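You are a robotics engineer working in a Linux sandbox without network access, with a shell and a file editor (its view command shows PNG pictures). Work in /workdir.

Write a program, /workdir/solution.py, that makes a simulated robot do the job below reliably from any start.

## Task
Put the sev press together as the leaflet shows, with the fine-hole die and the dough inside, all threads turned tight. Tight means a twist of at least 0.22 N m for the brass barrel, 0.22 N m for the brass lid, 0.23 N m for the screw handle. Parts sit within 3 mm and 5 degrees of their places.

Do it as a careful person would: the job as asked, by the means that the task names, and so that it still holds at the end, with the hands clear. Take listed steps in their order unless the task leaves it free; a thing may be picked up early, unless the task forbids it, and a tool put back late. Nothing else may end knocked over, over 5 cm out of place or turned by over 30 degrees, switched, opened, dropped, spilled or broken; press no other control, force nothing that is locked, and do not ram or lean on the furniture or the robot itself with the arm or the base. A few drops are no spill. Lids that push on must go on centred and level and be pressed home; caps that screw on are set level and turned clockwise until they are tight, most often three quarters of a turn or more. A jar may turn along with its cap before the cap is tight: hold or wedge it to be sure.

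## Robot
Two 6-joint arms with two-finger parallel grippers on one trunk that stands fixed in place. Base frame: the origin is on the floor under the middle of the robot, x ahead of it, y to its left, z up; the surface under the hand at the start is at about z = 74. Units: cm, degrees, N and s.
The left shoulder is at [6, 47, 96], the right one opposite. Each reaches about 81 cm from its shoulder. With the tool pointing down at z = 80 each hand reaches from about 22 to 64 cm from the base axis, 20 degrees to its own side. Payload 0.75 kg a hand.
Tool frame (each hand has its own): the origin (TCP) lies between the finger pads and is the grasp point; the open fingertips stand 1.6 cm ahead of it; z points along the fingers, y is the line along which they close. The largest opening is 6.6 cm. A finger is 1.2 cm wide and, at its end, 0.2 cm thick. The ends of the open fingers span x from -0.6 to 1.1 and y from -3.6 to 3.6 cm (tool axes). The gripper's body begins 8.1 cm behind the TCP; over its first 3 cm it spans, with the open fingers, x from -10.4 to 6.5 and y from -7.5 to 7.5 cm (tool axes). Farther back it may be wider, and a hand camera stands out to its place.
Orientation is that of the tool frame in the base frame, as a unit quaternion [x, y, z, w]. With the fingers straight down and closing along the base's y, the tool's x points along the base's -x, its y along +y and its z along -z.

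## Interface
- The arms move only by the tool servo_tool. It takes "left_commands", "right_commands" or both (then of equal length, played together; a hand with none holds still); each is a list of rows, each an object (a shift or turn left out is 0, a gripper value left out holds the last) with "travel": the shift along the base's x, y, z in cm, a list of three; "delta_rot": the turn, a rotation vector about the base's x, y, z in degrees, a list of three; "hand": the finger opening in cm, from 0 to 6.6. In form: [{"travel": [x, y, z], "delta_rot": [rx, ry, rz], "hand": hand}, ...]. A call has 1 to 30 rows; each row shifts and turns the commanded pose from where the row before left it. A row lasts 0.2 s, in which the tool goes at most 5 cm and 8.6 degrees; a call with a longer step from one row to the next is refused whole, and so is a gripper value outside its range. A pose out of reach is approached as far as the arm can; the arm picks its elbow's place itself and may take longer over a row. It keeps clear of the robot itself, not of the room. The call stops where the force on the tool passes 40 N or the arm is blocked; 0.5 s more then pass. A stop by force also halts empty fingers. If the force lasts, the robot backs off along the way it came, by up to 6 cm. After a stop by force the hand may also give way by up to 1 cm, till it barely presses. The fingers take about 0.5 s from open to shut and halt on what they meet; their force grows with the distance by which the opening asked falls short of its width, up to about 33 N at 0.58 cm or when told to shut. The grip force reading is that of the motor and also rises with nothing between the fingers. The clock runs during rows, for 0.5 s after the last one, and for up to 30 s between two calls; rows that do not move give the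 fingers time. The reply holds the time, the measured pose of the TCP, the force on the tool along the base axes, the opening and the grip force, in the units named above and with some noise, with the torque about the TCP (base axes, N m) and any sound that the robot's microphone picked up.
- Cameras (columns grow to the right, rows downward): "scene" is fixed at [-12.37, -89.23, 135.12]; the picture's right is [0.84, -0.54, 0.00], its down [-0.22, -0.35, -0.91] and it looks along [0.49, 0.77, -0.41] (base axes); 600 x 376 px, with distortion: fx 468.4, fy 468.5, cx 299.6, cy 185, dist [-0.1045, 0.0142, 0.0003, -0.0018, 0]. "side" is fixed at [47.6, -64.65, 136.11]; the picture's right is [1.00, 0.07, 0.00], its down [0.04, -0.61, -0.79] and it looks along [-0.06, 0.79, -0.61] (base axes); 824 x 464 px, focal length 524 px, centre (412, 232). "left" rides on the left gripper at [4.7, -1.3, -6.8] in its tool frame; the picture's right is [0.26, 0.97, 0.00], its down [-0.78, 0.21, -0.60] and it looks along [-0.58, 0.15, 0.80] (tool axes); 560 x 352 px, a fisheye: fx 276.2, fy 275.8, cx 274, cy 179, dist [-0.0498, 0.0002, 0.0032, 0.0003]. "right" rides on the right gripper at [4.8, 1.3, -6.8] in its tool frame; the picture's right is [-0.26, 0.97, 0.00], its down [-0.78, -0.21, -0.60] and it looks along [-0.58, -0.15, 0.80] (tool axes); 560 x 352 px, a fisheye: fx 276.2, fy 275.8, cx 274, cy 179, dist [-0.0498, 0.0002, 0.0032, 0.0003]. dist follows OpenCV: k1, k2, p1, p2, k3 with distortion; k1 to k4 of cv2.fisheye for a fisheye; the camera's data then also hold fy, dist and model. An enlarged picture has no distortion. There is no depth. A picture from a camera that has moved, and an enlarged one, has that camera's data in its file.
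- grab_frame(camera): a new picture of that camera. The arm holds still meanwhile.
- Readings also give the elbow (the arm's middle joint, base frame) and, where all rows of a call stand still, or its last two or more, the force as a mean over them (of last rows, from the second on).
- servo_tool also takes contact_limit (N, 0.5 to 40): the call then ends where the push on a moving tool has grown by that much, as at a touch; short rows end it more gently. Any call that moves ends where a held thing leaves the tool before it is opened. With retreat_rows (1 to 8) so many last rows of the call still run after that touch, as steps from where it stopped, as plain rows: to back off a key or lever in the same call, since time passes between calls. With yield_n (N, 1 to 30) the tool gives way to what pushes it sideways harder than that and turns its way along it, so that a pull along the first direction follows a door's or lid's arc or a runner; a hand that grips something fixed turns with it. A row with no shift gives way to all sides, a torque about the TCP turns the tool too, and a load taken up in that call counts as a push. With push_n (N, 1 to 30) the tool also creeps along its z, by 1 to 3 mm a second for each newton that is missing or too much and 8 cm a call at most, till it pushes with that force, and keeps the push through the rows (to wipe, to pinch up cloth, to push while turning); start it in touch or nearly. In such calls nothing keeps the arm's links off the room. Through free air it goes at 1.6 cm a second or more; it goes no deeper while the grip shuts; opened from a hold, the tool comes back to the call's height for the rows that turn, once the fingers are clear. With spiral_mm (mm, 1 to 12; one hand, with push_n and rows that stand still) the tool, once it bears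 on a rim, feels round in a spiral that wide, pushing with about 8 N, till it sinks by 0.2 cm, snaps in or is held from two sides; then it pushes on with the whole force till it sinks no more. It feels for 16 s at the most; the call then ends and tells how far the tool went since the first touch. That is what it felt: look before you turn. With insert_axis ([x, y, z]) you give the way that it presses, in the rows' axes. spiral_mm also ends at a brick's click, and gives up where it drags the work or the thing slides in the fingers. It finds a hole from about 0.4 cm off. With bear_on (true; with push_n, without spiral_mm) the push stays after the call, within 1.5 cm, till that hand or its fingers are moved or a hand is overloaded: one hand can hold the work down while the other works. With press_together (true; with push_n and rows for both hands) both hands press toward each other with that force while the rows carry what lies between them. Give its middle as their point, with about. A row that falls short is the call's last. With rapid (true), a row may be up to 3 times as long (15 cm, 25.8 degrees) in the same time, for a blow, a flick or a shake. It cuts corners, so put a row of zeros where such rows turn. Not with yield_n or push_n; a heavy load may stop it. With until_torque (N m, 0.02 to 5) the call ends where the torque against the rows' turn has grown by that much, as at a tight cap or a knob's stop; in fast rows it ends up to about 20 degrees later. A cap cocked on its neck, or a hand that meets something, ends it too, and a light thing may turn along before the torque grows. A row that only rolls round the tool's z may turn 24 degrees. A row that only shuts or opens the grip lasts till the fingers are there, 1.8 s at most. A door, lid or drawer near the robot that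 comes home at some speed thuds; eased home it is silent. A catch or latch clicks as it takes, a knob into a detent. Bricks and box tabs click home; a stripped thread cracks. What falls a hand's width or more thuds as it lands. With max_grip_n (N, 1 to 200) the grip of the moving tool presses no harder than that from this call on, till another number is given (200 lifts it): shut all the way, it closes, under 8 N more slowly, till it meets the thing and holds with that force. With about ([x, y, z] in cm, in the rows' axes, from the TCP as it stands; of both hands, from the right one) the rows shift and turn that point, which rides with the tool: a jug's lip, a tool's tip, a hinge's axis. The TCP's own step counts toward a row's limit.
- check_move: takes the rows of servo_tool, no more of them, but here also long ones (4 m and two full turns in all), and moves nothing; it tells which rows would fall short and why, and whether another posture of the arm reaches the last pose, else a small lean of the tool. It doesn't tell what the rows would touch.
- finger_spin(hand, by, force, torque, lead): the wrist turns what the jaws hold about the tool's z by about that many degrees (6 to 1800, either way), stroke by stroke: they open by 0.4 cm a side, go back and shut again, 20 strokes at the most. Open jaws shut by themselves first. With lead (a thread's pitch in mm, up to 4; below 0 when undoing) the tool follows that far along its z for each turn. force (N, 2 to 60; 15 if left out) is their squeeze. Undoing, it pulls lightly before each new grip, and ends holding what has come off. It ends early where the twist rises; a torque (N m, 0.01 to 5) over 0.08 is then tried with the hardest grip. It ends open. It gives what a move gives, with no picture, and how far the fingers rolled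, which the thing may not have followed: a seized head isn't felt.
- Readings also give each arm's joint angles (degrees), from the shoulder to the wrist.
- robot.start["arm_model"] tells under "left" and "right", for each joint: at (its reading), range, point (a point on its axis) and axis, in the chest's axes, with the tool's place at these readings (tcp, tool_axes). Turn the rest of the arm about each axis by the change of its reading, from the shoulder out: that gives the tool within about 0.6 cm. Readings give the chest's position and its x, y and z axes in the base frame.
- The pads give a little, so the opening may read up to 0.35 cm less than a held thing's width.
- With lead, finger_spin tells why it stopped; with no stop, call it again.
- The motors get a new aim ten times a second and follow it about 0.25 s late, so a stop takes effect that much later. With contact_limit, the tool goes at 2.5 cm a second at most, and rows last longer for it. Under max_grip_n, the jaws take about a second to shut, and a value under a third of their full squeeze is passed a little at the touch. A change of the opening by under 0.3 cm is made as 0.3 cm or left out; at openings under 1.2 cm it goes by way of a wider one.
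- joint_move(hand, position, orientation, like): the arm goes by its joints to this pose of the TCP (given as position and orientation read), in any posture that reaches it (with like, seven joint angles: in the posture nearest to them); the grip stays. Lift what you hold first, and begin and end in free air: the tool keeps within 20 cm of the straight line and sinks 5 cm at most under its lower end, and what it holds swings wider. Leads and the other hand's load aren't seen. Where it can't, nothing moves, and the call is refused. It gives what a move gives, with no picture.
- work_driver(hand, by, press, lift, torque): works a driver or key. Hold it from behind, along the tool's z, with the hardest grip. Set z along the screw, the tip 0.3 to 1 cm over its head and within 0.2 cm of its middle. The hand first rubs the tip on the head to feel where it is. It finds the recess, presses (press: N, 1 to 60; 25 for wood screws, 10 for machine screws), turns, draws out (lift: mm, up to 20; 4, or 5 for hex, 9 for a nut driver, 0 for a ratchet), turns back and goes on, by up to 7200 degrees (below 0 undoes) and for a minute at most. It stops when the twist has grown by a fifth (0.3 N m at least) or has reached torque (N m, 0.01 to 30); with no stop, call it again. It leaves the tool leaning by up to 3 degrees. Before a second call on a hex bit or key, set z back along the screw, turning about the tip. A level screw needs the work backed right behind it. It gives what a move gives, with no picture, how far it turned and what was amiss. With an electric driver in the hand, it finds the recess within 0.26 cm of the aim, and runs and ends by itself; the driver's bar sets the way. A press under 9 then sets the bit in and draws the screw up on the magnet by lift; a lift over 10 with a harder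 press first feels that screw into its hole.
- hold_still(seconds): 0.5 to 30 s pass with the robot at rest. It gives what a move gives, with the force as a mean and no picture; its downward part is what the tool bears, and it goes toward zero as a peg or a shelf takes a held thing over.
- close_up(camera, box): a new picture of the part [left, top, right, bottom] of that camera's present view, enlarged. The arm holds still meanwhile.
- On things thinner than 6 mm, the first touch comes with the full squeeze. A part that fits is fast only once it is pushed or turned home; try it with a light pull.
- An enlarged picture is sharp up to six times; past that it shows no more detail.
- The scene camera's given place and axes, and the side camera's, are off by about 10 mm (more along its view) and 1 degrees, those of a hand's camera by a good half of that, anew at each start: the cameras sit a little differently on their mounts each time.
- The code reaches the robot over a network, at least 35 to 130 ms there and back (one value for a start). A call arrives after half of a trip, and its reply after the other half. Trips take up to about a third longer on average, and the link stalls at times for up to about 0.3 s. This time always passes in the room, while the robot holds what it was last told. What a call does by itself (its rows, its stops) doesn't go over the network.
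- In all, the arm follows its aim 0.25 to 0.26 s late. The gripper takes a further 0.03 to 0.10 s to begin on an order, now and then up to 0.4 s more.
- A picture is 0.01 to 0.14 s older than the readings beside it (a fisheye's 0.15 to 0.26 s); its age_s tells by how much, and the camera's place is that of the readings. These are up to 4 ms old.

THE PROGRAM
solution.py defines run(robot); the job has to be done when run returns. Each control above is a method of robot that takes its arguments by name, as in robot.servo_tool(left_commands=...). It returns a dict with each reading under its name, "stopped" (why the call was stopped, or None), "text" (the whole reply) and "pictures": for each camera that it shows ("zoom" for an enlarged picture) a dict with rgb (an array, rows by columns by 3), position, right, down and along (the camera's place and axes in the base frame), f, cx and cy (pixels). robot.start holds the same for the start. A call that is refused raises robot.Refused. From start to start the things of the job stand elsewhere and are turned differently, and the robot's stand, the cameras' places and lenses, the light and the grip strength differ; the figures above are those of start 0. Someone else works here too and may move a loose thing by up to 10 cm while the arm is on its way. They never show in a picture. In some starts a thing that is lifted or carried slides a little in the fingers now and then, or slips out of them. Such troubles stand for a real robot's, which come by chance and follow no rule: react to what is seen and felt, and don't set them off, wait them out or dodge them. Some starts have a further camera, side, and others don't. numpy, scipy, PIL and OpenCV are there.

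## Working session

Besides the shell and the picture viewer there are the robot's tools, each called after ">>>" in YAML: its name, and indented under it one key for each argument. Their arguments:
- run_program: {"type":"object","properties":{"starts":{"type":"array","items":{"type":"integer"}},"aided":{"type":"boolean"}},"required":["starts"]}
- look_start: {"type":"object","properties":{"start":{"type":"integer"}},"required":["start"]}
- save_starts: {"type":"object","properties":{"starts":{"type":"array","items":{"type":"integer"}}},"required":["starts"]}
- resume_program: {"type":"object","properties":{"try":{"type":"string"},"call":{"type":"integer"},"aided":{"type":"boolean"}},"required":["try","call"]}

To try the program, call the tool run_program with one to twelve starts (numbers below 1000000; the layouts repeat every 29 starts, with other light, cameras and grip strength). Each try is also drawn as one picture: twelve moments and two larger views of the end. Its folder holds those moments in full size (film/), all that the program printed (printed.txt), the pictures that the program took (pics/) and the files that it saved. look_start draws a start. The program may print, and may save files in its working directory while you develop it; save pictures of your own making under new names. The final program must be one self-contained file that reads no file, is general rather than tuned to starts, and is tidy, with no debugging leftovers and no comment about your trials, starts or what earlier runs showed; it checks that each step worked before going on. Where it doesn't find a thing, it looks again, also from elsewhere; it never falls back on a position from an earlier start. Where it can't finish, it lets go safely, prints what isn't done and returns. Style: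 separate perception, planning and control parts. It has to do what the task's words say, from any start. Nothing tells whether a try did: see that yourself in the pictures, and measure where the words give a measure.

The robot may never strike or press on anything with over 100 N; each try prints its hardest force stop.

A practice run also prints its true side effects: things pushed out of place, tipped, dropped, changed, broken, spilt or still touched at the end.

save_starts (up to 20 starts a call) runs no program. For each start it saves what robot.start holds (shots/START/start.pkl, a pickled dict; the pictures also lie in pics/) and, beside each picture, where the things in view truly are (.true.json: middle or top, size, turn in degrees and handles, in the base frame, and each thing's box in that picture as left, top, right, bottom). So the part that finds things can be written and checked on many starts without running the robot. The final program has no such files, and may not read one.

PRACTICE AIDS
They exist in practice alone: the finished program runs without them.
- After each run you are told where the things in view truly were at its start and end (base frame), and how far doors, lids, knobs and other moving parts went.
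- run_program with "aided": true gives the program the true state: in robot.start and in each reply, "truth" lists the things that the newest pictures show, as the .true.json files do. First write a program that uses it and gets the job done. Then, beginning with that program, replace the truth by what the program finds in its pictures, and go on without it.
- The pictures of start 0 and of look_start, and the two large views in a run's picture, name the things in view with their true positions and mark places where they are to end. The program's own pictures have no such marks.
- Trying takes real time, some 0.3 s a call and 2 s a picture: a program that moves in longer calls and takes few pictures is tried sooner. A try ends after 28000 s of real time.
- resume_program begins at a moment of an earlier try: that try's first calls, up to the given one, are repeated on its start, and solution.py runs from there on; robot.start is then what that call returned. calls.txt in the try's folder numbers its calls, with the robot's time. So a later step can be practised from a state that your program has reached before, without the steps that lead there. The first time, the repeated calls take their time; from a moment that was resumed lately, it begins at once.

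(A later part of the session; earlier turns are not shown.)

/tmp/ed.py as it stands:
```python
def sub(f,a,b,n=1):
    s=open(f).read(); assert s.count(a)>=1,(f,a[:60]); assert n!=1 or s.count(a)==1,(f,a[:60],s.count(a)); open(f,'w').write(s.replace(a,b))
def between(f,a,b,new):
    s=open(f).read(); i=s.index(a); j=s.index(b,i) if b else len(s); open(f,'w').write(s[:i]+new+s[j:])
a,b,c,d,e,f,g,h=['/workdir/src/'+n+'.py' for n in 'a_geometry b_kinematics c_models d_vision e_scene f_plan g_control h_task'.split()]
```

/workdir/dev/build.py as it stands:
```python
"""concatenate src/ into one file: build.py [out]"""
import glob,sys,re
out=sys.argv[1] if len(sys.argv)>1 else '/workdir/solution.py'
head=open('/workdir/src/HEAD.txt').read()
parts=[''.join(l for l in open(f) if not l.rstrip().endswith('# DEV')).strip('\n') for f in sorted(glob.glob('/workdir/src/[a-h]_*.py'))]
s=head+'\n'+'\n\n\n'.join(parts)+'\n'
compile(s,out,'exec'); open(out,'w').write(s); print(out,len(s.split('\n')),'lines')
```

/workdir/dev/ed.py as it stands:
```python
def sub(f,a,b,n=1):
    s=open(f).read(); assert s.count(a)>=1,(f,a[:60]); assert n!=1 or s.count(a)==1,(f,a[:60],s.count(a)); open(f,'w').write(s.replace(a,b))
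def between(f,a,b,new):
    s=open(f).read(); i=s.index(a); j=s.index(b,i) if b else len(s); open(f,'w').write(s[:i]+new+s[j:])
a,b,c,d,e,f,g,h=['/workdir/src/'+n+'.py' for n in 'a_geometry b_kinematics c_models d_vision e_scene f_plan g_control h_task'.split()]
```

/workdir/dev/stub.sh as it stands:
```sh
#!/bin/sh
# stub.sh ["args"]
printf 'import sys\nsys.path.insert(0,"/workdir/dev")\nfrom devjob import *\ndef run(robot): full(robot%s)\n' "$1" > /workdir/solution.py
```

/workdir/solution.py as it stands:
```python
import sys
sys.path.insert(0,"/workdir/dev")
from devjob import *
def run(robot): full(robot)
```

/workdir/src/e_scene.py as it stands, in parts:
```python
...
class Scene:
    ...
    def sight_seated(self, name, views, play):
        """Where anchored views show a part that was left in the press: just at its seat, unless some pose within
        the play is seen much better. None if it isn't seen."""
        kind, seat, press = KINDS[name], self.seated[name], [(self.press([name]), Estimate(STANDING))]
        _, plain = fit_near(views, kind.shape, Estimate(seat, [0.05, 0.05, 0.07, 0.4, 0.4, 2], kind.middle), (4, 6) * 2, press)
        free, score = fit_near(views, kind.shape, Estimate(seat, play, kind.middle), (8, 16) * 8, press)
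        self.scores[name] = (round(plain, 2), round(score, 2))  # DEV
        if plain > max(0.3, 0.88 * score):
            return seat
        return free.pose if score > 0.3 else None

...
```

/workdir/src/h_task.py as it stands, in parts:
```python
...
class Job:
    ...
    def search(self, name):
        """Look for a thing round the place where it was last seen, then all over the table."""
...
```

>>> run_program:
  starts: [0,2,9,14,25,8]
  aided: true

```text
start 0: the program ran to its end; ended at 1283 s after 711 calls; force stops 0; side effects: none; picture: runs/037_start0/film.png
truly, at the start (base frame, cm): press stand middle [46.2, 11.8, 77.2], turned -67.0 degrees; catch dish middle [40.6, 40.1, 76.3], turned -89.0 degrees; brass yoke middle [52.2, 36.8, 76.2], turned -89.0 degrees; fine-hole die middle [25.7, 24.5, 75.4], turned 64.0 degrees; dough roll middle [54.5, -6.0, 77.8], turned -77.0 degrees; brass piston middle [42.0, -7.0, 76.7], turned -90.0 degrees; brass barrel middle [53.1, -23.4, 77.5], turned 10.0 degrees; brass lid middle [41.3, -16.5, 77.0], turned -90.0 degrees; screw handle middle [58.7, -13.8, 74.9], turned -16.0 degrees; star die middle [29.5, 32.4, 75.7], turned -89.0 degrees; die board middle [41.2, 36.6, 74.5], turned -89.0 degrees; barrel board middle [42.5, -12.0, 76.1], turned -90.0 degrees; leaflet middle [75.2, 14.8, 87.3], turned -91.0 degrees
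truly, at the end (base frame, cm): press stand middle [46.2, 11.8, 77.2], turned -67.0 degrees; catch dish middle [46.1, 11.7, 76.5], turned 52.0 degrees; brass yoke middle [46.2, 11.9, 79.6], turned 112.0 degrees; fine-hole die middle [46.2, 11.9, 81.0], turned 151.0 degrees; dough roll middle [46.2, 11.7, 83.3], turned -7.0 degrees; brass piston middle [46.1, 11.9, 87.8], turned -45.0 degrees; brass barrel middle [46.2, 11.9, 83.9], turned -143.0 degrees; brass lid middle [46.2, 11.9, 89.2], turned -144.0 degrees; screw handle middle [46.2, 11.9, 93.6], turned 102.0 degrees; napkin middle [40.6, -47.9, 75.5], its own corners [[43.2, -45.4, 74.0], [47.6, -51.4, 75.9], [42.0, -61.0, 74.1], [29.5, -38.9, 74.1]], 38% lying open; star die middle [29.5, 32.4, 75.7], turned -89.0 degrees; die board middle [41.2, 36.6, 74.5], turned -89.0 degrees
94 Trying again: the yoke left the fingers.
302 Trying again: the dough is not where it was.
320 Trying again: the left arm found no way.
376 Trying again: the left arm found no way.
711 The press is put together.

start 2: the program ran to its end; ended at 1420 s after 779 calls; force stops 0; side effects: none; picture: runs/037_start2/film.png
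truly, at the start (base frame, cm): press stand middle [40.3, -1.2, 77.2], turned -84.0 degrees; catch dish middle [38.0, 27.5, 76.3], turned -90.0 degrees; brass yoke middle [40.2, 15.2, 76.2], turned -175.0 degrees; fine-hole die middle [29.3, 39.6, 74.7], turned -139.0 degrees; dough roll middle [49.8, -24.3, 77.8], turned -5.0 degrees; brass piston middle [37.0, -22.0, 76.7], turned -90.0 degrees; brass barrel middle [48.4, -35.0, 78.0], turned -2.0 degrees; brass lid middle [36.3, -31.5, 77.0], turned -90.0 degrees; screw handle middle [42.4, -14.3, 76.0], turned -173.0 degrees; star die middle [26.7, 20.0, 75.7], turned -90.0 degrees; barrel board middle [37.5, -27.0, 76.1], turned -90.0 degrees; die board middle [38.5, 24.0, 74.5], turned -90.0 degrees; leaflet middle [66.0, -3.1, 87.3], turned -86.0 degrees
truly, at the end (base frame, cm): press stand middle [40.3, -1.2, 77.2], turned -84.0 degrees; catch dish middle [40.4, -1.3, 76.5], turned 81.0 degrees; brass yoke middle [40.3, -1.2, 79.6], turned 95.0 degrees; fine-hole die middle [40.3, -1.2, 81.0], turned 32.0 degrees; dough roll middle [40.3, -1.4, 83.3], turned -37.0 degrees; brass piston middle [40.3, -1.2, 87.8], turned 69.0 degrees; brass barrel middle [40.3, -1.2, 83.9], turned -75.0 degrees; brass lid middle [40.3, -1.2, 89.2], turned 153.0 degrees; screw handle middle [40.3, -1.2, 93.6], turned -162.0 degrees; napkin middle [35.7, -62.9, 75.5], its own corners [[38.2, -60.4, 74.0], [42.6, -66.4, 75.9], [37.0, -76.0, 74.1], [24.5, -53.9, 74.1]], 38% lying open; barrel board middle [37.5, -27.0, 76.1], turned -90.0 degrees; die board middle [38.5, 24.0, 74.5], turned -90.0 degrees; star die middle [26.7, 20.0, 75.7], turned -90.0 degrees
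537 Trying again: the handle could not be reached.
599 Trying again: the handle could not be reached.
706 Trying again: the handle could not be reached.
721 Trying again: the handle could not be reached.
779 The press is put together.

start 9: the program ran to its end; ended at 1491 s after 871 calls; force stops 0; side effects: none; picture: runs/037_start9/film.png
truly, at the start (base frame, cm): press stand middle [41.4, -3.4, 77.2], turned -101.0 degrees; catch dish middle [38.0, 27.5, 76.3], turned -90.0 degrees; brass yoke middle [44.6, 15.7, 76.2], turned -5.0 degrees; fine-hole die middle [27.1, 7.5, 74.7], turned 125.0 degrees; dough roll middle [45.6, -41.1, 76.8], turned -127.0 degrees; brass piston middle [37.0, -22.0, 76.7], turned -90.0 degrees; brass barrel middle [57.0, -47.9, 77.0], turned 102.0 degrees; brass lid middle [36.3, -31.5, 77.0], turned -90.0 degrees; screw handle middle [22.7, -19.0, 75.0], turned 7.0 degrees; barrel board middle [37.5, -27.0, 76.1], turned -90.0 degrees; star die middle [26.7, 20.0, 75.7], turned -90.0 degrees; die board middle [38.5, 24.0, 74.5], turned -90.0 degrees; napkin middle [35.6, -62.9, 75.5], its own corners [[38.2, -60.4, 74.0], [42.6, -66.4, 75.9], [37.0, -76.0, 74.1], [24.5, -53.9, 74.1]], 38% lying open
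truly, at the end (base frame, cm): press stand middle [41.4, -3.4, 77.2], turned -102.0 degrees; catch dish middle [41.4, -3.5, 76.5], turned 70.0 degrees; brass yoke middle [41.4, -3.5, 79.6], turned 78.0 degrees; fine-hole die middle [41.4, -3.5, 81.0], turned -15.0 degrees; dough roll middle [41.4, -3.3, 83.3], turned 53.0 degrees; brass piston middle [41.3, -3.5, 87.8], turned 76.0 degrees; brass barrel middle [41.4, -3.5, 83.9], turned 61.0 degrees; brass lid middle [41.4, -3.5, 89.2], turned 136.0 degrees; screw handle middle [41.4, -3.5, 93.6], turned -169.0 degrees; napkin middle [35.6, -62.9, 75.5], its own corners [[38.2, -60.4, 74.0], [42.6, -66.4, 75.9], [37.0, -76.0, 74.1], [24.5, -53.9, 74.1]], 38% lying open; barrel board middle [37.5, -27.0, 76.1], turned -90.0 degrees; die board middle [38.5, 24.0, 74.5], turned -90.0 degrees; star die middle [26.7, 20.0, 75.7], turned -90.0 degrees
100 Trying again: the yoke left the fingers.
205 Trying again: the right arm found no way.
429 Trying again: the lid left the fingers.
871 The press is put together.

start 14: the program ran to its end; ended at 2138 s after 1277 calls; force stops 0; side effects: none; picture: runs/037_start14/film.png
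truly, at the start (base frame, cm): press stand middle [44.9, -8.2, 77.2], turned -86.0 degrees; catch dish middle [41.1, 22.4, 76.3], turned -93.0 degrees; brass yoke middle [52.4, 18.2, 76.2], turned -93.0 degrees; fine-hole die middle [40.6, 8.3, 75.7], turned 179.0 degrees; dough roll middle [58.3, -18.6, 76.1], turned 178.0 degrees; brass piston middle [42.0, -27.0, 76.7], turned -90.0 degrees; brass barrel middle [52.4, -41.3, 77.8], turned -147.0 degrees; brass lid middle [41.3, -36.5, 77.0], turned -90.0 degrees; screw handle middle [31.2, -12.7, 75.2], turned 65.0 degrees; star die middle [29.4, 15.5, 75.7], turned -93.0 degrees; die board middle [41.4, 18.8, 74.5], turned -93.0 degrees; barrel board middle [42.5, -32.0, 76.1], turned -90.0 degrees; leaflet middle [74.1, -3.8, 87.3], turned -81.0 degrees
truly, at the end (base frame, cm): press stand middle [44.9, -8.2, 77.2], turned -86.0 degrees; catch dish middle [44.9, -8.1, 76.5], turned -15.0 degrees; brass yoke middle [44.9, -8.2, 79.6], turned -86.0 degrees; fine-hole die middle [45.0, -8.2, 81.0], turned 134.0 degrees; dough roll middle [44.8, -8.4, 83.3], turned -145.0 degrees; brass piston middle [44.8, -8.2, 87.8], turned 129.0 degrees; brass barrel middle [44.9, -8.2, 83.9], turned -175.0 degrees; brass lid middle [44.9, -8.2, 89.2], turned 149.0 degrees; screw handle middle [44.9, -8.2, 93.6], turned 173.0 degrees; barrel board middle [42.5, -32.0, 76.1], turned -90.0 degrees; napkin middle [40.7, -67.9, 75.5], its own corners [[43.2, -65.4, 74.0], [47.6, -71.4, 75.9], [42.0, -81.0, 74.1], [29.5, -58.9, 74.1]], 38% lying open; star die middle [29.4, 15.5, 75.7], turned -93.0 degrees; die board middle [41.4, 18.8, 74.5], turned -93.0 degrees
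472 Trying again: the press is not where it was.
485 Trying again: the handle could not be reached.
513 Trying again: the press is not where it was.
734 Trying again: the press is not where it was.
806 Trying again: the handle could not be reached.
1277 The press is put together.

start 25: the program ran to its end; ended at 1765 s after 1047 calls; force stops 0; side effects: none; picture: runs/037_start25/film.png
truly, at the start (base frame, cm): press stand middle [40.9, 1.5, 77.2], turned -106.0 degrees; catch dish middle [41.1, 32.3, 76.3], turned -89.0 degrees; brass yoke middle [55.0, 34.5, 76.2], turned 88.0 degrees; fine-hole die middle [36.8, 17.2, 75.6], turned 172.0 degrees; dough roll middle [26.6, 2.2, 76.8], turned -175.0 degrees; brass piston middle [42.0, -17.0, 76.7], turned -90.0 degrees; brass barrel middle [55.3, -25.5, 77.8], turned 125.0 degrees; brass lid middle [41.3, -26.5, 77.0], turned -90.0 degrees; screw handle middle [50.9, -1.1, 75.2], turned 44.0 degrees; star die middle [29.9, 24.6, 75.7], turned -89.0 degrees; barrel board middle [42.5, -22.0, 76.1], turned -90.0 degrees; die board middle [41.6, 28.8, 74.5], turned -89.0 degrees
truly, at the end (base frame, cm): press stand middle [40.9, 1.6, 77.2], turned -106.0 degrees; catch dish middle [41.0, 1.5, 76.5], turned 73.0 degrees; brass yoke middle [41.0, 1.6, 79.6], turned 74.0 degrees; fine-hole die middle [40.9, 1.5, 81.0], turned -78.0 degrees; dough roll middle [41.1, 1.4, 83.3], turned -158.0 degrees; brass piston middle [40.9, 1.6, 87.8], turned -99.0 degrees; brass barrel middle [41.0, 1.6, 83.9], turned -99.0 degrees; brass lid middle [41.0, 1.6, 89.2], turned 86.0 degrees; screw handle middle [41.0, 1.6, 93.6], turned -163.0 degrees; napkin middle [40.6, -57.9, 75.5],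 its own corners [[43.2, -55.4, 74.0], [47.6, -61.4, 75.9], [42.0, -71.0, 74.1], [29.5, -48.9, 74.1]], 38% lying open; star die middle [29.9, 24.6, 75.7], turned -89.0 degrees; die board middle [41.6, 28.8, 74.5], turned -89.0 degrees; barrel board middle [42.5, -22.0, 76.1], turned -90.0 degrees
142 Trying again: the right arm found no way.
341 Trying again: the right arm was stopped on its way.
619 Trying again: the right arm found no way.
989 Trying again: the handle could not be reached.
1047 The press is put together.

start 8: the program ran to its end; ended at 569 s after 332 calls; force stops 0; side effects: none; picture: runs/037_start8/film.png
truly, at the start (base frame, cm): press stand middle [47.3, 12.3, 77.2], turned -121.0 degrees; catch dish middle [42.1, 42.8, 76.3], turned -85.0 degrees; brass yoke middle [54.5, 37.1, 76.2], turned 91.0 degrees; fine-hole die middle [40.3, 28.5, 75.7], turned 15.0 degrees; dough roll middle [28.3, 13.3, 76.8], turned -154.0 degrees; brass piston middle [41.7, -7.4, 76.7], turned -91.0 degrees; brass barrel middle [63.3, -14.0, 77.0], turned 7.0 degrees; brass lid middle [40.8, -16.9, 77.0], turned -91.0 degrees; screw handle middle [29.1, -19.7, 75.5], turned -119.0 degrees; barrel board middle [42.1, -12.4, 76.1], turned -91.0 degrees; star die middle [31.5, 34.4, 75.7], turned -85.0 degrees; die board middle [42.9, 39.4, 74.5], turned -85.0 degrees; leaflet middle [72.5, 16.8, 87.3], turned -86.0 degrees
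truly, at the end (base frame, cm): press stand middle [47.2, 12.5, 77.2], turned -124.0 degrees; catch dish middle [47.3, 12.5, 76.6], turned 55.0 degrees; brass yoke middle [49.1, 10.7, 79.3], turned 37.0 degrees; fine-hole die middle [48.0, 14.9, 78.5], turned -171.0 degrees; dough roll middle [28.3, 13.3, 76.8], turned -154.0 degrees; brass piston middle [41.7, -7.4, 76.7], turned -91.0 degrees; brass barrel middle [47.3, 17.5, 80.8], turned -165.0 degrees; brass lid middle [40.8, -16.9, 77.0], turned -91.0 degrees; screw handle middle [29.1, -19.7, 75.5], turned -119.0 degrees; napkin middle [40.6, -47.9, 75.5], its own corners [[43.2, -45.4, 74.0], [47.6, -51.4, 75.9], [42.0, -61.0, 74.1], [29.5, -38.9, 74.1]], 38% lying open; star die middle [31.5, 34.4, 75.7], turned -85.0 degrees; die board middle [42.9, 39.4, 74.5], turned -85.0 degrees
134 Trying again: the yoke left the fingers.
193 Trying again: the die is not in its place.
202 Trying again: there is no way to take the die.
316 Trying again: the barrel is not in its place.
331 Giving up: the press was not found again.
332 Not done: barrel, dough, piston, lid, handle.
```

```bash
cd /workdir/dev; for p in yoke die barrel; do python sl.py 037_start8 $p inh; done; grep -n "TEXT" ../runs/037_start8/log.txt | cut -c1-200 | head
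```

```text
CK yoke call 83 t 162.8
83 move side=left tilt=0 hop=False cost=0.29 87c0.58 e[0.25 -0.07 -0.13] t0/0 94c0.58 e[0.23 -0.05 -0.1] t0/0 g5.54 100h0.52 e[0.21 -0.11 -0.17] t3/1 104h0.53 e[0.11 -0.02 -0.14] t1/2 p0.61 e[-0.08 0.08 -0.12] t1/2 111h0.54 e[-0.09 0.12 -0.09] t0/2 p0.56 e[-0.07 0.11 -0.07] t0/2 115h0.53 e[-0.09 0.04 -0.09] t1/2 p0.55 e[-0.13 -0. -0.09] t1/2 low1.14 wig1.06 wig1.02 !4 ['stopped in row 1 (left hand): the held thing left the to
134 PRINT Trying again: the yoke left the fingers.
146 insp (np.float64(0.26) off[-0.03 -0.58 -0.22] lean4.52 e[-1.29 0.99 0.32] t0/3
148 insp (np.float64(0.27) off[ 0.08 -0.18 0.14] lean2.24 e[-1.29 1. 0.32] t0/3

CK die call 148 t 249.6
148 move side=left tilt=0 hop=False cost=1.16 152c0.60 e[0.08 0.23 -0.14] t0/0 154c0.56 e[0.05 0.24 -0.17] t0/0 g4.83 162h0.61 e[0.09 0.23 -0.16] t0/0 167h0.61 e[-0.12 0.09 -0.18] t1/0 p0.35 e[-0.07 0.01 -0.2] t1/0 170h0.57 e[-0.06 -0.07 -0.16] t1/1 p0.36 e[-0.02 -0.09 -0.04] t1/1 176h0.60 e[0.03 -0.08 -0.02] t1/0 p0.34 e[0.05 -0.11 -0.07] t1/0 low0.43 wig0.14
188 insp (np.float64(0.45) off[ 0.08 -0.27 -0.09] lean0.71 e[-0.28 0.09 -0.2] t0/3
190 insp (np.float64(0.43) off[ 0.04 -0.29 -0.09] lean1.77 e[-0.29 0.11 -0.2] t0/3
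193 insp (np.float64(0.42) off[ 0. -0.27 -0.02] lean1.71 e[-0.29 0.09 -0.2] t0/3
193 PRINT Trying again: the die is not in its place.
202 PRINT Trying again: there is no way to take the die.
213 insp (np.float64(0.48) off[ 0.04 -0.34 -0.19] lean1.54 e[-0.29 0.1 -0.2] t0/3
215 insp (np.float64(0.44) off[ 0.03 -0.34 -0.07] lean0.57 e[-0.29 0.1 -0.2] t0/3
218 insp (np.float64(0.43) off[ 0. -0.29 -0.01] lean0.87 e[-0.29 0.09 -0.2] t0/3
218 move side=left tilt=24 hop=False cost=2.51 221c0.72 e[-0.06 -0.03 0.02] t2/3 223c0.67 e[-0.05 -0.08 -0.03] t2/3 g4.88 229h0.59 e[-0.06 -0.01 -0.19] t2/3 234h0.71 e[0.06 -0.11 -0.22] t1/2 p0.44 e[0.08 -0.08 -0.09] t1/2 236h0.69 e[0.09 -0.06 -0.07] t0/1 p0.44 e[0.09 -0.03 -0.11] t0/1 239h0.72 e[0.08 -0.07 -0.06] t1/1 p0.44 e[0.04 -0.03 -0.09] t1/1 low0.19
251 insp (np.float64(0.47) off[-0.23 -0.08 0.35] lean2.86 e[-0.29 0.2 -0.2] t0/3
253 insp (np.float64(0.47) off[-0.03 -0.22 -0.02] lean2.20 e[-0.29 0.2 -0.2] t0/3

CK barrel call 253 t 424.9
253 move side=right tilt=105 hop=True cost=9.12 258c0.63 e[0.01 0.05 0.] t93/93 260c0.58 e[-0. 0.04 0.06] t93/93 g5.54 265h0.51 e[0.01 0.05 0.11] t93/93 267h0.51 e[0.1 0.03 0.04] t94/94 put0.16
273 move side=left tilt=75 hop=False cost=3.37 277c0.58 e[0.02 0.3 -0.04] t92/93 280c0.57 e[0.07 0.02 -0.13] t94/93 g5.46 286h0.45 e[-0.01 0.24 -0.08] t93/92 293h0.53 e[-0.11 0.39 -0.13] t1/1 p0.36 e[-0.03 0.32 0.04] t1/1 296h0.50 e[-0.07 0.27 0.08] t0/1 p0.39 e[-0.07 0.09 -0.02] t0/1 299h0.49 e[-0.03 0.03 0.02] t0/1 p0.38 e[-0.06 -0.01 0.01] t0/1 low0.41 wig0.28 wig0.25
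312 insp (np.float64(0.15) offNone leanNone e[-0.1 -5. 3.6] t0/57
314 insp (np.float64(0.18) offNone leanNone e[-0.1 -5. 3.6] t0/57
316 insp (np.float64(0.17) offNone leanNone e[-0.09 -5. 3.6] t0/57
316 PRINT Trying again: the barrel is not in its place.
331 PRINT Giving up: the press was not found again.
332 PRINT Not done: barrel, dough, piston, lid, handle.
38:   TEXT 134 ['stopped in row 1 (left hand): the held thing left the tool; the commanded pose is now the measured one']
```

View /workdir/runs/037_start8/film.png

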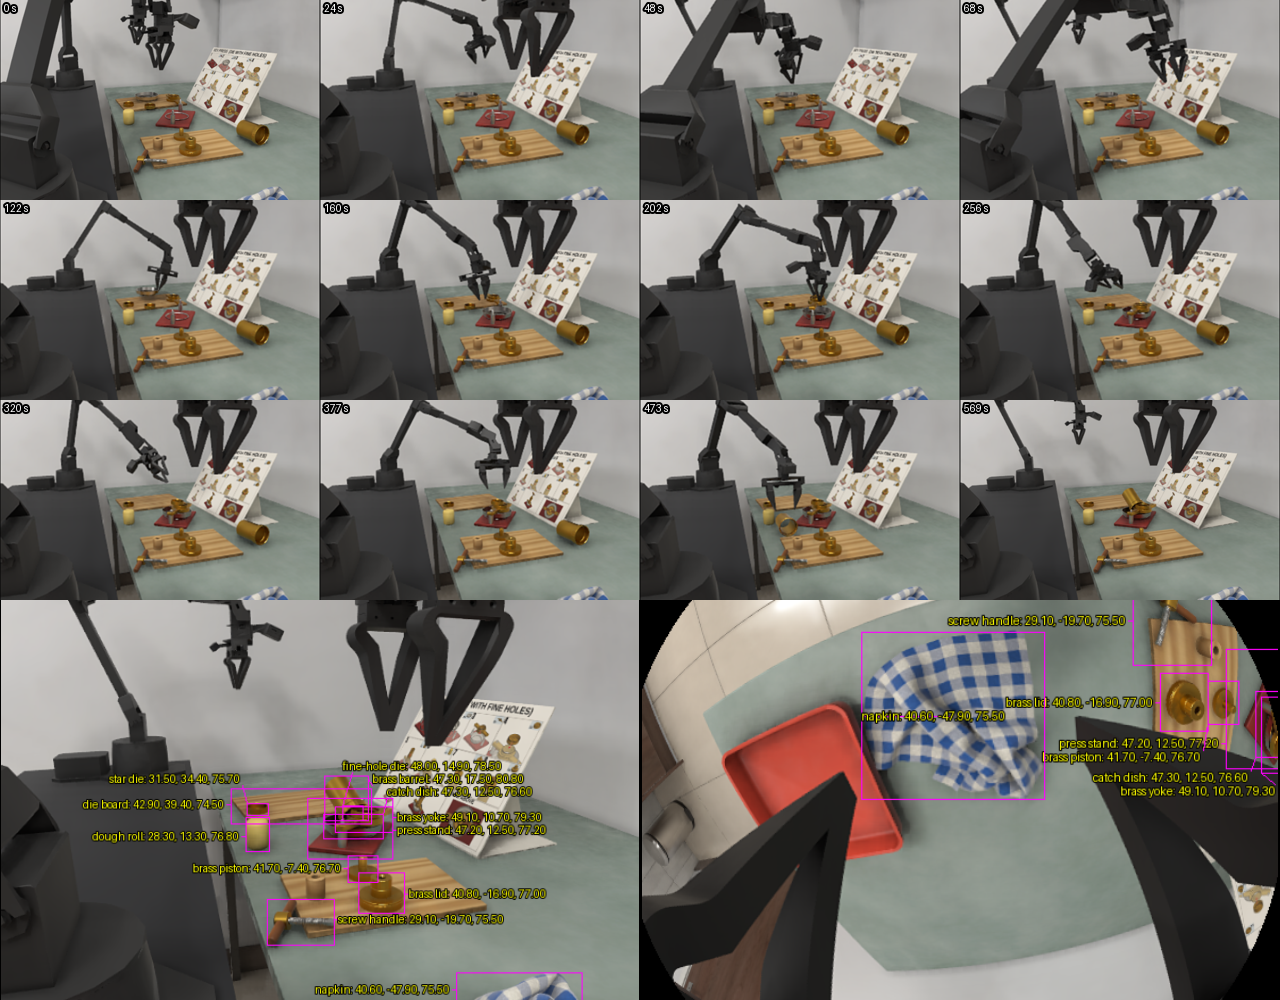

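```bash
cd /workdir/dev && for s in 0 2 9 14 25; do python sl.py 037_start$s yoke inh | cut -c1-1100; done; grep -A14 "^CK yoke" ../runs/037_start8/log.txt | cut -c1-260 | tail -9; sed -n '116,136p' ../runs/037_start8/calls.txt | cut -c1-150
```

```text
CK yoke call 79 t 166.5
79 move side=left tilt=0 hop=False cost=0.23 83c0.57 e[0.22 0.01 -0.17] t0/0 85c0.58 e[0.21 0.03 -0.19] t0/0 g5.54 ! ['stopped in row 5 (left hand): the held thing left the too
94 PRINT Trying again: the yoke left the fingers.
110 search what=yoke point=[51.79 36.68] found=['yoke']
110 move side=left tilt=0 hop=False cost=0.23 113c0.60 e[0.1 0.12 -0.01] t0/0 121c0.59 e[0.06 0.11 0.03] t0/0 g5.54 126h0.54 e[0.13 -0. -0.08] t3/1 132h0.59 e[-0.02 0.05 0.14] t1/2 p0.63 e[-0.05 0.16 -0.01] t1/2 135h0.59 e[-0.04 0.15 0.01] t1/2 p0.57 e[0.04 0.1 0.05] t1/2 138h0.58 e[0.05 0.18 0.02] t1/2 p0.57 e[0.01 0.21 0.02] t1/2 low-0.04
144 insp (np.float64(0.55) off[0. 0. 0.] lean0.00 e[-0.01 0. 0.02] t0/0

CK yoke call 83 t 151.4
83 move side=left tilt=12 hop=False cost=0.68 87c0.65 e[0.2 -0.03 -0.09] t0/0 89c0.61 e[0.26 -0.06 -0.07] t0/0 g5.61 94h0.56 e[0.19 -0.11 -0.09] t2/1 100h0.59 e[0.03 0.02 -0.01] t1/1 p0.61 e[-0.05 0.11 -0.08] t1/1 104h0.62 e[-0.03 0.07 -0.15] t0/1 p0.60 e[-0.03 0.07 -0.13] t0/1 106h0.61 e[-0.08 0.08 -0.12] t0/1 p0.60 e[-0.11 0.09 -0.13] t0/1 low-0.09
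112 insp (np.float64(0.69) off[0. 0. 0.] lean0.00 e[-0.1 0.09 0.02] t0/0

CK yoke call 88 t 161.4
88 move side=left tilt=12 hop=False cost=1.03 91c0.66 e[-0.23 0.03 -0.06] t0/0 96c0.64 e[-0.28 -0.01 -0.1] t0/0 g5.55 !0 ['stopped in row 5 (left hand): the held thing left the to
100 PRINT Trying again: the yoke left the fingers.
118 search what=yoke point=[44.56 16.24] found=['yoke']
118 move side=left tilt=12 hop=False cost=1.15 121c0.60 e[-0.28 0.22 0.01] t0/0 125c0.62 e[-0.12 0.11 0.1] t0/0 g5.55 131h0.62 e[-0.33 0.24 0.02] t3/2 139h0.48 e[-0.03 0.11 0.11] t4/2 p0.71 e[0. 0.07 0.04] t4/2 142h0.50 e[-0.08 0.15 -0.1] t1/2 p0.72 e[-0.14 0.1 -0.03] t1/2 145h0.49 e[-0.12 0.07 -0.02] t1/2 p0.68 e[-0.12 0.2 -0.2] t1/2 low1.45 wig-0.25
160 insp (np.float64(0.65) off[0. 0. 0.] lean0.00 e[0. -0. 0.02] t0/0

CK yoke call 92 t 163.0
92 move side=left tilt=36 hop=False cost=2.08 95c0.58 e[-0.29 0.01 0.01] t0/0 99c0.56 e[-0.31 0.04 -0.01] t0/0 g5.55 104h0.54 e[-0.33 -0.01 -0.03] t1/1 109h0.52 e[-0.06 -0.13 -0.04] t1/1 p0.64 e[-0.13 -0.1 -0.06] t1/1 112h0.51 e[-0.04 -0.18 0.06] t3/2 p0.61 e[-0.05 -0.2 0.07] t3/2 117h0.54 e[-0.1 -0.18 -0.04] t1/1 p0.64 e[-0.06 -0.23 -0.01] t1/1 low1.70 wig0.54 wig0.07
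133 insp (np.float64(0.66) off[0. 0. 0.] lean0.00 e[0. 0.01 0.02] t0/0

CK yoke call 74 t 150.9
74 move side=left tilt=12 hop=False cost=0.62 77c0.62 e[-0.26 0.1 -0.14] t0/0 79c0.53 e[-0.27 0.11 -0.15] t0/0 g5.57 84h0.49 e[-0.27 0.14 -0.08] t2/1 91h0.52 e[0.03 -0.02 -0.14] t3/2 p0.58 e[0.04 0.04 -0.12] t3/2 94h0.51 e[-0.01 0.06 0.] t3/1 p0.62 e[-0.1 0.07 -0.05] t3/1 98h0.51 e[-0.01 -0.05 -0.03] t0/2 p0.63 e[0.14 -0.21 0.13] t0/2 low0.11
106 insp (np.float64(0.55) off[0. 0. 0.] lean0.00 e[0. -0. 0.02] t0/0
100 held score=0.52 yoke at [ 7.21 24.69  4.23] tilt 3.4 | err [ 0.21 -0.11 -0.17] truetilt 1 yawerr 1.0 inhand [-0.04  0.13  0.07] [-0.15 -2.79 -0.58]
104 held score=0.53 yoke at [0.01 0.08 9.26] tilt 1.0 | err [ 0.11 -0.02 -0.14] truetilt 2 yawerr 1.4 inhand [-0.    0.09  0.04] [-0.83 -1.89 -1.13]
104 press score=0.61 yoke at [-0.18  0.18  9.28] tilt 1.0 | err [-0.08  0.08 -0.12] truetilt 2 yawerr 1.4
111 held score=0.54 yoke at [ 0.01 -0.08  8.41] tilt 0.2 | err [-0.09  0.12 -0.09] truetilt 2 yawerr 0.7 inhand [0.   0.09 0.02] [-0.75 -1.66 -0.97]
111 press score=0.56 yoke at [ 0.03 -0.09  8.43] tilt 0.2 | err [-0.07  0.11 -0.07] truetilt 2 yawerr 0.9
115 held score=0.53 yoke at [0.01 0.04 8.01] tilt 1.0 | err [-0.09  0.04 -0.09] truetilt 2 yawerr 1.3 inhand [-0.03  0.1   0.07] [-0.85 -2.58 -1.23]
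115 press score=0.55 yoke at [-0.03 -0.    8.01] tilt 1.0 | err [-0.13 -0.   -0.09] truetilt 2 yawerr 1.3
121 lined up miss=0.02 yoke at [ 0.03 -0.01  7.96] tilt 0.9
122 lowered height=1.14 yoke at [-0.09 -0.21  6.76] tilt 0.2
116 202.3 s servo_tool
117 203.1 s servo_tool
118 203.9 s servo_tool
119 204.6 s servo_tool
120 205.5 s servo_tool
121 206.3 s servo_tool
122 209.0 s servo_tool
123 213.6 s servo_tool
124 214.5 s servo_tool
125 218.9 s servo_tool
126 219.9 s servo_tool
127 220.6 s servo_tool
128 222.2 s servo_tool
129 223.0 s servo_tool
130 223.7 s servo_tool
131 224.5 s servo_tool
132 225.4 s servo_tool
133 226.3 s servo_tool
134 226.9 s servo_tool
135 227.7 s servo_tool
136 228.7 s servo_tool
```

```bash
cd /workdir/dev && sed -i 's/self.scores\[name\] = (round(plain, 2), round(score, 2))/self.scores[name] = (round(float(plain), 2), round(float(score), 2))/' ../src/e_scene.py && for s in 0 2 9 14 25 8; do grep " inspect " ../runs/037_start$s/log.txt | sed -e 's/np.float64(\([0-9.]*\))/\1/g' | python -c "
import sys,re
print($s,*[re.search(r'(\w+) at',l)[1][:3]+re.search(r'score=(\(.*?\))',l)[1].replace(' ','') for l in sys.stdin])"; done; for s in 0 2 9 14 25; do grep -h " press score" ../runs/037_start$s/log.txt | python -c "
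import sys,re,collections
D=collections.defaultdict(list)
for l in sys.stdin: D[l.split()[3]].append(float(l.split()[2][6:]))
print($s,*[f'{k[:3]} {min(v):.2f}-{max(v):.2f}' for k,v in D.items()])"; done; for s in 0 9 25; do ls ../runs/037_start$s/dump*; done
```

```text
0 dis(0.61,0.63) yok(0.55,0.56) die(0.47,0.62) bar(0.54,0.58) bar(0.4,0.5) bar(0.47,0.52) dou(49,40,49) pis(0.42,0.6) lid(0.63,0.65) lid(0.59,0.61) han(0.76,0.76) han(0.69,0.69)
2 dis(0.65,0.68) yok(0.69,0.7) die(0.52,0.45) bar(0.57,0.59) bar(0.53,0.55) dou(49,43,49) pis(0.61,0.69) lid(0.52,0.55) lid(0.53,0.54) han(0.68,0.68) han(0.77,0.78)
9 dis(0.63,0.64) yok(0.65,0.68) die(0.42,0.53) bar(0.56,0.59) bar(0.51,0.53) dou(49,44,49) pis(0.53,0.64) lid(0.53,0.59) lid(0.56,0.55) han(0.65,0.67) han(0.65,0.65)
14 dis(0.57,0.61) yok(0.66,0.71) die(0.48,0.48) bar(0.54,0.63) bar(0.51,0.55) dou(49,43,49) pis(0.59,0.69) lid(0.55,0.58) lid(0.6,0.62) han(0.69,0.71) han(0.73,0.73)
25 dis(0.62,0.62) yok(0.55,0.61) die(0.5,0.53) bar(0.59,0.61) bar(0.55,0.6) dou(49,44,49) pis(0.31,0.72) lid(0.68,0.69) lid(0.67,0.68) han(0.75,0.77) han(0.73,0.72)
8 dis(0.58,0.6) yok(0.26,0.31) yok(0.27,0.3) die(0.45,0.56) die(0.43,0.55) die(0.42,0.52) die(0.48,0.61) die(0.44,0.55) die(0.43,0.53) die(0.47,0.66) die(0.47,0.59) bar(0.15,0.22) bar(0.18,0.21) bar(0.17,0.2)
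0 dis 0.79-0.85 yok 0.57-0.63 die 0.50-0.56 bar 0.56-0.65 dou 0.48-0.56 pis 0.67-0.71 lid 0.52-0.58 han 0.58-0.62
2 dis 0.46-0.78 yok 0.60-0.61 die 0.58-0.63 bar 0.58-0.58 dou 0.55-0.60 pis 0.62-0.65 lid 0.66-0.69 han 0.53-0.54
9 dis 0.76-0.85 yok 0.68-0.72 die 0.57-0.61 bar 0.62-0.64 dou 0.57-0.65 pis 0.61-0.67 lid 0.69-0.74 han 0.62-0.69
14 dis 0.49-0.82 yok 0.61-0.64 die 0.57-0.58 bar 0.54-0.56 dou 0.55-0.60 pis 0.67-0.69 lid 0.70-0.74 han 0.51-0.58
25 dis 0.37-0.70 yok 0.58-0.63 die 0.58-0.58 bar 0.60-0.67 dou 0.55-0.57 pis 0.53-0.56 lid 0.62-0.69 han 0.63-0.72
../runs/037_start0/dump0320.pkl
../runs/037_start0/dump0376.pkl
../runs/037_start9/dump0205.pkl
../runs/037_start25/dump0142.pkl
../runs/037_start25/dump0619.pkl
```

```bash
cd /workdir/dev && python sl.py 037_start0 dough | cut -c1-500; python sl.py 037_start9 barrel | cut -c1-400 | head -5;  python sl.py 037_start25 barrel | cut -c1-400 | head -5; python sl.py 037_start2 handle | cut -c1-300; python sl.py 037_start14 handle | cut -c1-330
```

```text
CK dough call 297 t 538.5
297 move side=right tilt=48 hop=False cost=2.51 302c0.12 e[6.32 3.15 -0.04] t0/0
302 PRINT Trying again: the dough is not where it was.
319 search what=dough point=[54.07 -6.02] found=['dough']
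319 move side=left tilt=36 hop=False cost=2.50
320 no way
320 PRINT Trying again: the left arm found no way.
336 search what=dough point=[47.88 -9.18] found=['dough']
336 move side=left tilt=48 hop=False cost=2.79 341c0.71 e[-0.17 -0.03 0.03] t0/0 347c0.51 e[-0.2 -0.02 -0.] t0/0 g3.82 354h0.50 358h0.63 p0.48 e[0.16 -0.2 -0.15] t0/1 360h0.58 p0.52 e[0.16 -0.1 -0.19] t0/1 363h0.65 p0.56 e[0.1 -0.08 -0.23] t0/1 low5.17
376 insp (49, 40, 49) off[0. 0. 0.] lean0.00 e[-0.01 0.19 -0.] t0/0

CK barrel call 203 t 322.1
203 move side=right tilt=48 hop=False cost=2.89
205 no way
205 PRINT Trying again: the right arm found no way.

CK barrel call 141 t 248.9
141 move side=right tilt=36 hop=False cost=2.62
142 no way
142 PRINT Trying again: the right arm found no way.

CK handle call 446 t 792.6
446 move side=right tilt=78 hop=False cost=3.45 450c0.64 e[-0.19 0.1 -0.07] t84/83 457c0.67 e[-0.17 0.13 -0.02] t84/83 g0.88 462h0.76 469h0.74 p0.53 e[-0.01 0.04 0.01] t2/2 474h0.73 p0.54 e[0.1 0.01 0.1] t0/1 479h0.73 p0.53 e[0.07 0.1 0.03] t0/1 low0.09
486 insp (np.float64(0.68) off[0. 0. 0.] lean0.00 e[-0.04 0.13 -0.05] t0/0
486 S l-36 130: (0.73 dz-0.05) g2.28 98 30 (0.75 dz-0.02)
505 S r-24 90: (0.60 dz-0.02) g2.28 89 (0.66 dz0.03)
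518 S l-24 100: (0.74 dz0.03) g2.28 99 (0.76 dz-0.03)
534 S r-24 90: (0.58 dz-0.03)
537 PRINT Trying again: the handle could not be reached.
547 S r-24 90: (0.64 dz-0.03) g2.28 89 (0.70 dz0.03)
560 S l-24 100: (0.73 dz0.03) g2.28 99 (0.76 dz-0.03)
571 S r-24 80: (0.53 dz-0.03) g2.28 79 (0.69 dz0.03)
583 S l-24 100: (0.74 dz0.03) g2.28 99 (0.83 dz-0.03)
596 S r-24 90: (0.61 dz-0.03)
599 PRINT Trying again: the handle could not be reached.
609 S r-24 90: (0.60 dz-0.03) g2.31 89 (0.72 dz0.02)
623 S l-24 100: (0.71 dz0.02) g2.28 99 (0.81 dz-0.03)
637 S r-24 80: (0.58 dz-0.03) g2.31 79 (0.69 dz0.02)
648 S l-24 100: (0.72 dz0.02) g2.28 99 (0.78 dz-0.03)
662 S r-24 80: (0.56 dz-0.03) g2.28 79 (0.69 dz0.03)
674 S l-24 100: (0.71 dz0.03) g2.28 99 (0.75 dz-0.03)
690 S r-24 90: (0.60 dz-0.03) g2.31 89 (0.67 dz0.02)
703 S l-24 100: (0.70 dz0.02)
706 PRINT Trying again: the handle could not be reached.
718 S l-24 100: (0.70 dz0.02)
721 PRINT Trying again: the handle could not be reached.
732 S l-24 100: (0.76 dz0.02) g2.28 98 (0.75 dz-0.03)
743 S r-24 80: (0.61 dz-0.03) g2.31 29* 49* (0.46 dz-0.05)
759 S l-36 140: (0.70 dz-0.05) g2.28 15* (0.47 dz-0.05)
775 tight turns=4.18 stops=3
778 insp (np.float64(0.77) off[0. 0. 0.] lean0.00 e[0.01 0.01 -0.05] t0/0
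779 PRINT The press is put together.

CK handle call 419 t 759.3
419 move side=right tilt=78 hop=False cost=3.44 423c0.57 e[0.04 0. -0.06] t90/90 430c0.60 e[-0.01 -0.04 -0.08] t91/90 g0.89 435h0.56 441h0.69 p0.51 e[-0.13 -0.07 0.09] t0/1 444h0.69 p0.58 e[-0.04 -0.13 0.12] t1/1 447h0.66 p0.58 e[-0.02 -0.12 0.01] t0/1 low0.17 wig0.08
458 insp (np.float64(0.69) off[0. 0. 0.] lean0.00 e[-0.1 -0.06 -0.05] t0/0
458 S r-24 40: (0.69 dz-0.05) g2.30 40 (0.64 dz0.03)
469 S r-24 160: (0.32 dz0.03)
472 PRINT Trying again: the press is not where it was.
482 S r-24 30: (0.56 dz0.03)
485 PRINT Trying again: the handle could not be reached.
495 S r-24 20: (0.66 dz0.03) g2.30 20 (0.58 dz0.02)
510 S r-24 160: (0.28 dz0.02)
513 PRINT Trying again: the press is not where it was.
517 no way
521 S r-24 40: (0.73 dz0.02) g2.30 39 (0.63 dz-0.)
534 S r-24 120: (0.65 dz-0.) g2.30 117 (0.70 dz0.03)
545 S r-12 20: (0.56 dz0.03) g2.30 20 (0.59 dz0.02)
557 S r-24 150: (0.60 dz0.02) g2.28 118 32 (0.46 dz-0.06)
570 S r-24 20: (0.64 dz-0.06) g2.30 20 (0.70 dz0.02)
581 S r-24 160: (0.58 dz0.02) g2.28 118 42 !reach (0.14 dz-0.06)
596 S r-24 20: (0.69 dz-0.06) g2.30 20 (0.64 dz0.03)
613 S r-24 160: (0.63 dz0.03) g2.28 114* 45 (0.54 dz-0.06)
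627 S r-24 20: (0.65 dz-0.06) g2.30 20 (0.61 dz0.03)
639 S r-24 160: (0.56 dz0.03) g2.30 117 41 (0.19 dz-0.06)
654 S r-24 20: (0.57 dz-0.06) g2.30 20 (0.68 dz0.03)
665 S r-24 160: (0.54 dz0.03) g2.30 117 42 (0.24 dz-0.06)
679 S r-24 20: (0.63 dz-0.06) g2.30 20 (0.65 dz0.03)
694 S r-24 160: (0.60 dz0.03) g2.30 118 42 (0.34 dz-0.06)
708 S r-24 20: (0.66 dz-0.06) g2.30 20 (0.64 dz0.03)
718 S r-24 160: (0.54 dz0.03) g2.30 116* 42 (0.21 dz-0.05)
732 S r-24 20: (0.32 dz-0.05)
734 PRINT Trying again: the press is not where it was.
744 S r-12 20: (0.65 dz-0.05) g2.30 11* 7 (0.50 dz-0.05)
759 S r-12 20: (0.59 dz-0.05) g2.30 19 (0.52 dz-0.05)
769 S r-12 20: (0.64 dz-0.05) g2.30 19 (0.47 dz-0.05)
780 S r-12 20: (0.64 dz-0.05) g2.30 19 (0.53 dz-0.05)
793 S r-12 30: (0.60 dz-0.05) g2.30 29 (0.20 dz-0.05)
804 S r-12 30: (0.64 dz-0.05)
806 PRINT Trying again: the handle could not be reached.
816 S r-12 20: (0.66 dz-0.05) g2.30 3* 14 (0.53 dz-0.05)
831 S r-12 20: (0.64 dz-0.05) g2.30 19 (0.49 dz-0.05)
842 S r-12 20: (0.64 dz-0.05) g2.30 19 (0.50 dz-0.05)
852 S r-12 20: (0.65 dz-0.05) g2.30 19 (0.51 dz-0.05)
864 S r-12 20: (0.65 dz-0.05) g2.30 19 (0.51 dz-0.05)
874 S r-12 20: (0.64 dz-0.05) g2.30 19 (0.48 dz-0.05)
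885 S r-12 20: (0.63 dz-0.05) g2.30 19 (0.51 dz-0.05)
896 S r-12 20: (0.64 dz-0.05) g2.30 19 (0.46 dz-0.05)
907 S r-12 20: (0.65 dz-0.05) g2.30 19 (0.51 dz-0.05)
921 S r-12 20: (0.67 dz-0.05) g2.30 19 (0.50 dz-0.05)
932 S r-12 20: (0.63 dz-0.05) g2.30 20 (0.51 dz-0.05)
944 S r-12 20: (0.62 dz-0.05) g2.30 19 (0.48 dz-0.05)
956 S r-12 20: (0.64 dz-0.05) g2.30 19 (0.50 dz-0.05)
967 S r-12 20: (0.64 dz-0.05) g2.30 19 (0.50 dz-0.05)
978 S r-12 20: (0.63 dz-0.05) g2.30 20 (0.52 dz-0.05)
989 S r-12 20: (0.65 dz-0.05) g2.30 19 (0.49 dz-0.05)
1001 S r-12 20: (0.63 dz-0.05) g2.30 19 (0.50 dz-0.05)
1013 S r-12 20: (0.64 dz-0.05) g2.30 19 (0.51 dz-0.05)
1025 S r-12 20: (0.61 dz-0.05) g2.30 19 (0.51 dz-0.05)
1035 S r-12 20: (0.66 dz-0.05) g2.30 19 (0.46 dz-0.05)
1046 S r-12 20: (0.64 dz-0.05) g2.30 19 (0.51 dz-0.05)
1057 S r-12 20: (0.64 dz-0.05) g2.30 19 (0.50 dz-0.05)
1068 S r-12 20: (0.63 dz-0.05) g2.30 19 (0.50 dz-0.05)
1079 S r-12 20: (0.66 dz-0.05) g2.30 19 (0.50 dz-0.05)
1090 S r-12 20: (0.65 dz-0.05) g2.30 19 (0.47 dz-0.05)
1104 S r-12 20: (0.64 dz-0.05) g2.30 19 (0.46 dz-0.05)
1115 S r-12 20: (0.63 dz-0.05) g2.30 19 (0.51 dz-0.05)
1131 S r-12 20: (0.63 dz-0.05) g2.30 19 (0.46 dz-0.05)
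1142 S r-12 20: (0.65 dz-0.05) g2.30 19 (0.53 dz-0.05)
1153 S r-12 20: (0.63 dz-0.05) g2.30 19 (0.51 dz-0.05)
1164 S r-12 20: (0.64 dz-0.05) g2.30 19 (0.44 dz-0.05)
1175 S r-12 20: (0.65 dz-0.05) g2.30 19 (0.48 dz-0.05)
1186 S r-12 20: (0.64 dz-0.05) g2.30 19 (0.44 dz-0.05)
1198 S r-12 20: (0.63 dz-0.05) g2.30 19 (0.52 dz-0.05)
1212 S r-12 20: (0.63 dz-0.05) g2.30 19 (0.51 dz-0.05)
1225 S r-12 20: (0.60 dz-0.05) g2.30 19 (0.49 dz-0.05)
1237 S r-12 20: (0.63 dz-0.05) g2.30 19 (0.48 dz-0.05)
1249 S r-12 20: (0.61 dz-0.05) g2.30 19 (0.44 dz-0.05)
1260 S r-24 30: (0.69 dz-0.05) g2.30 17* 9* (0.32 dz-0.05)
1273 tight turns=6.09 stops=3
1276 insp (np.float64(0.73) off[0. 0. 0.] lean0.00 e[0.01 0.02 -0.05] t0/0
1277 PRINT The press is put together.
```

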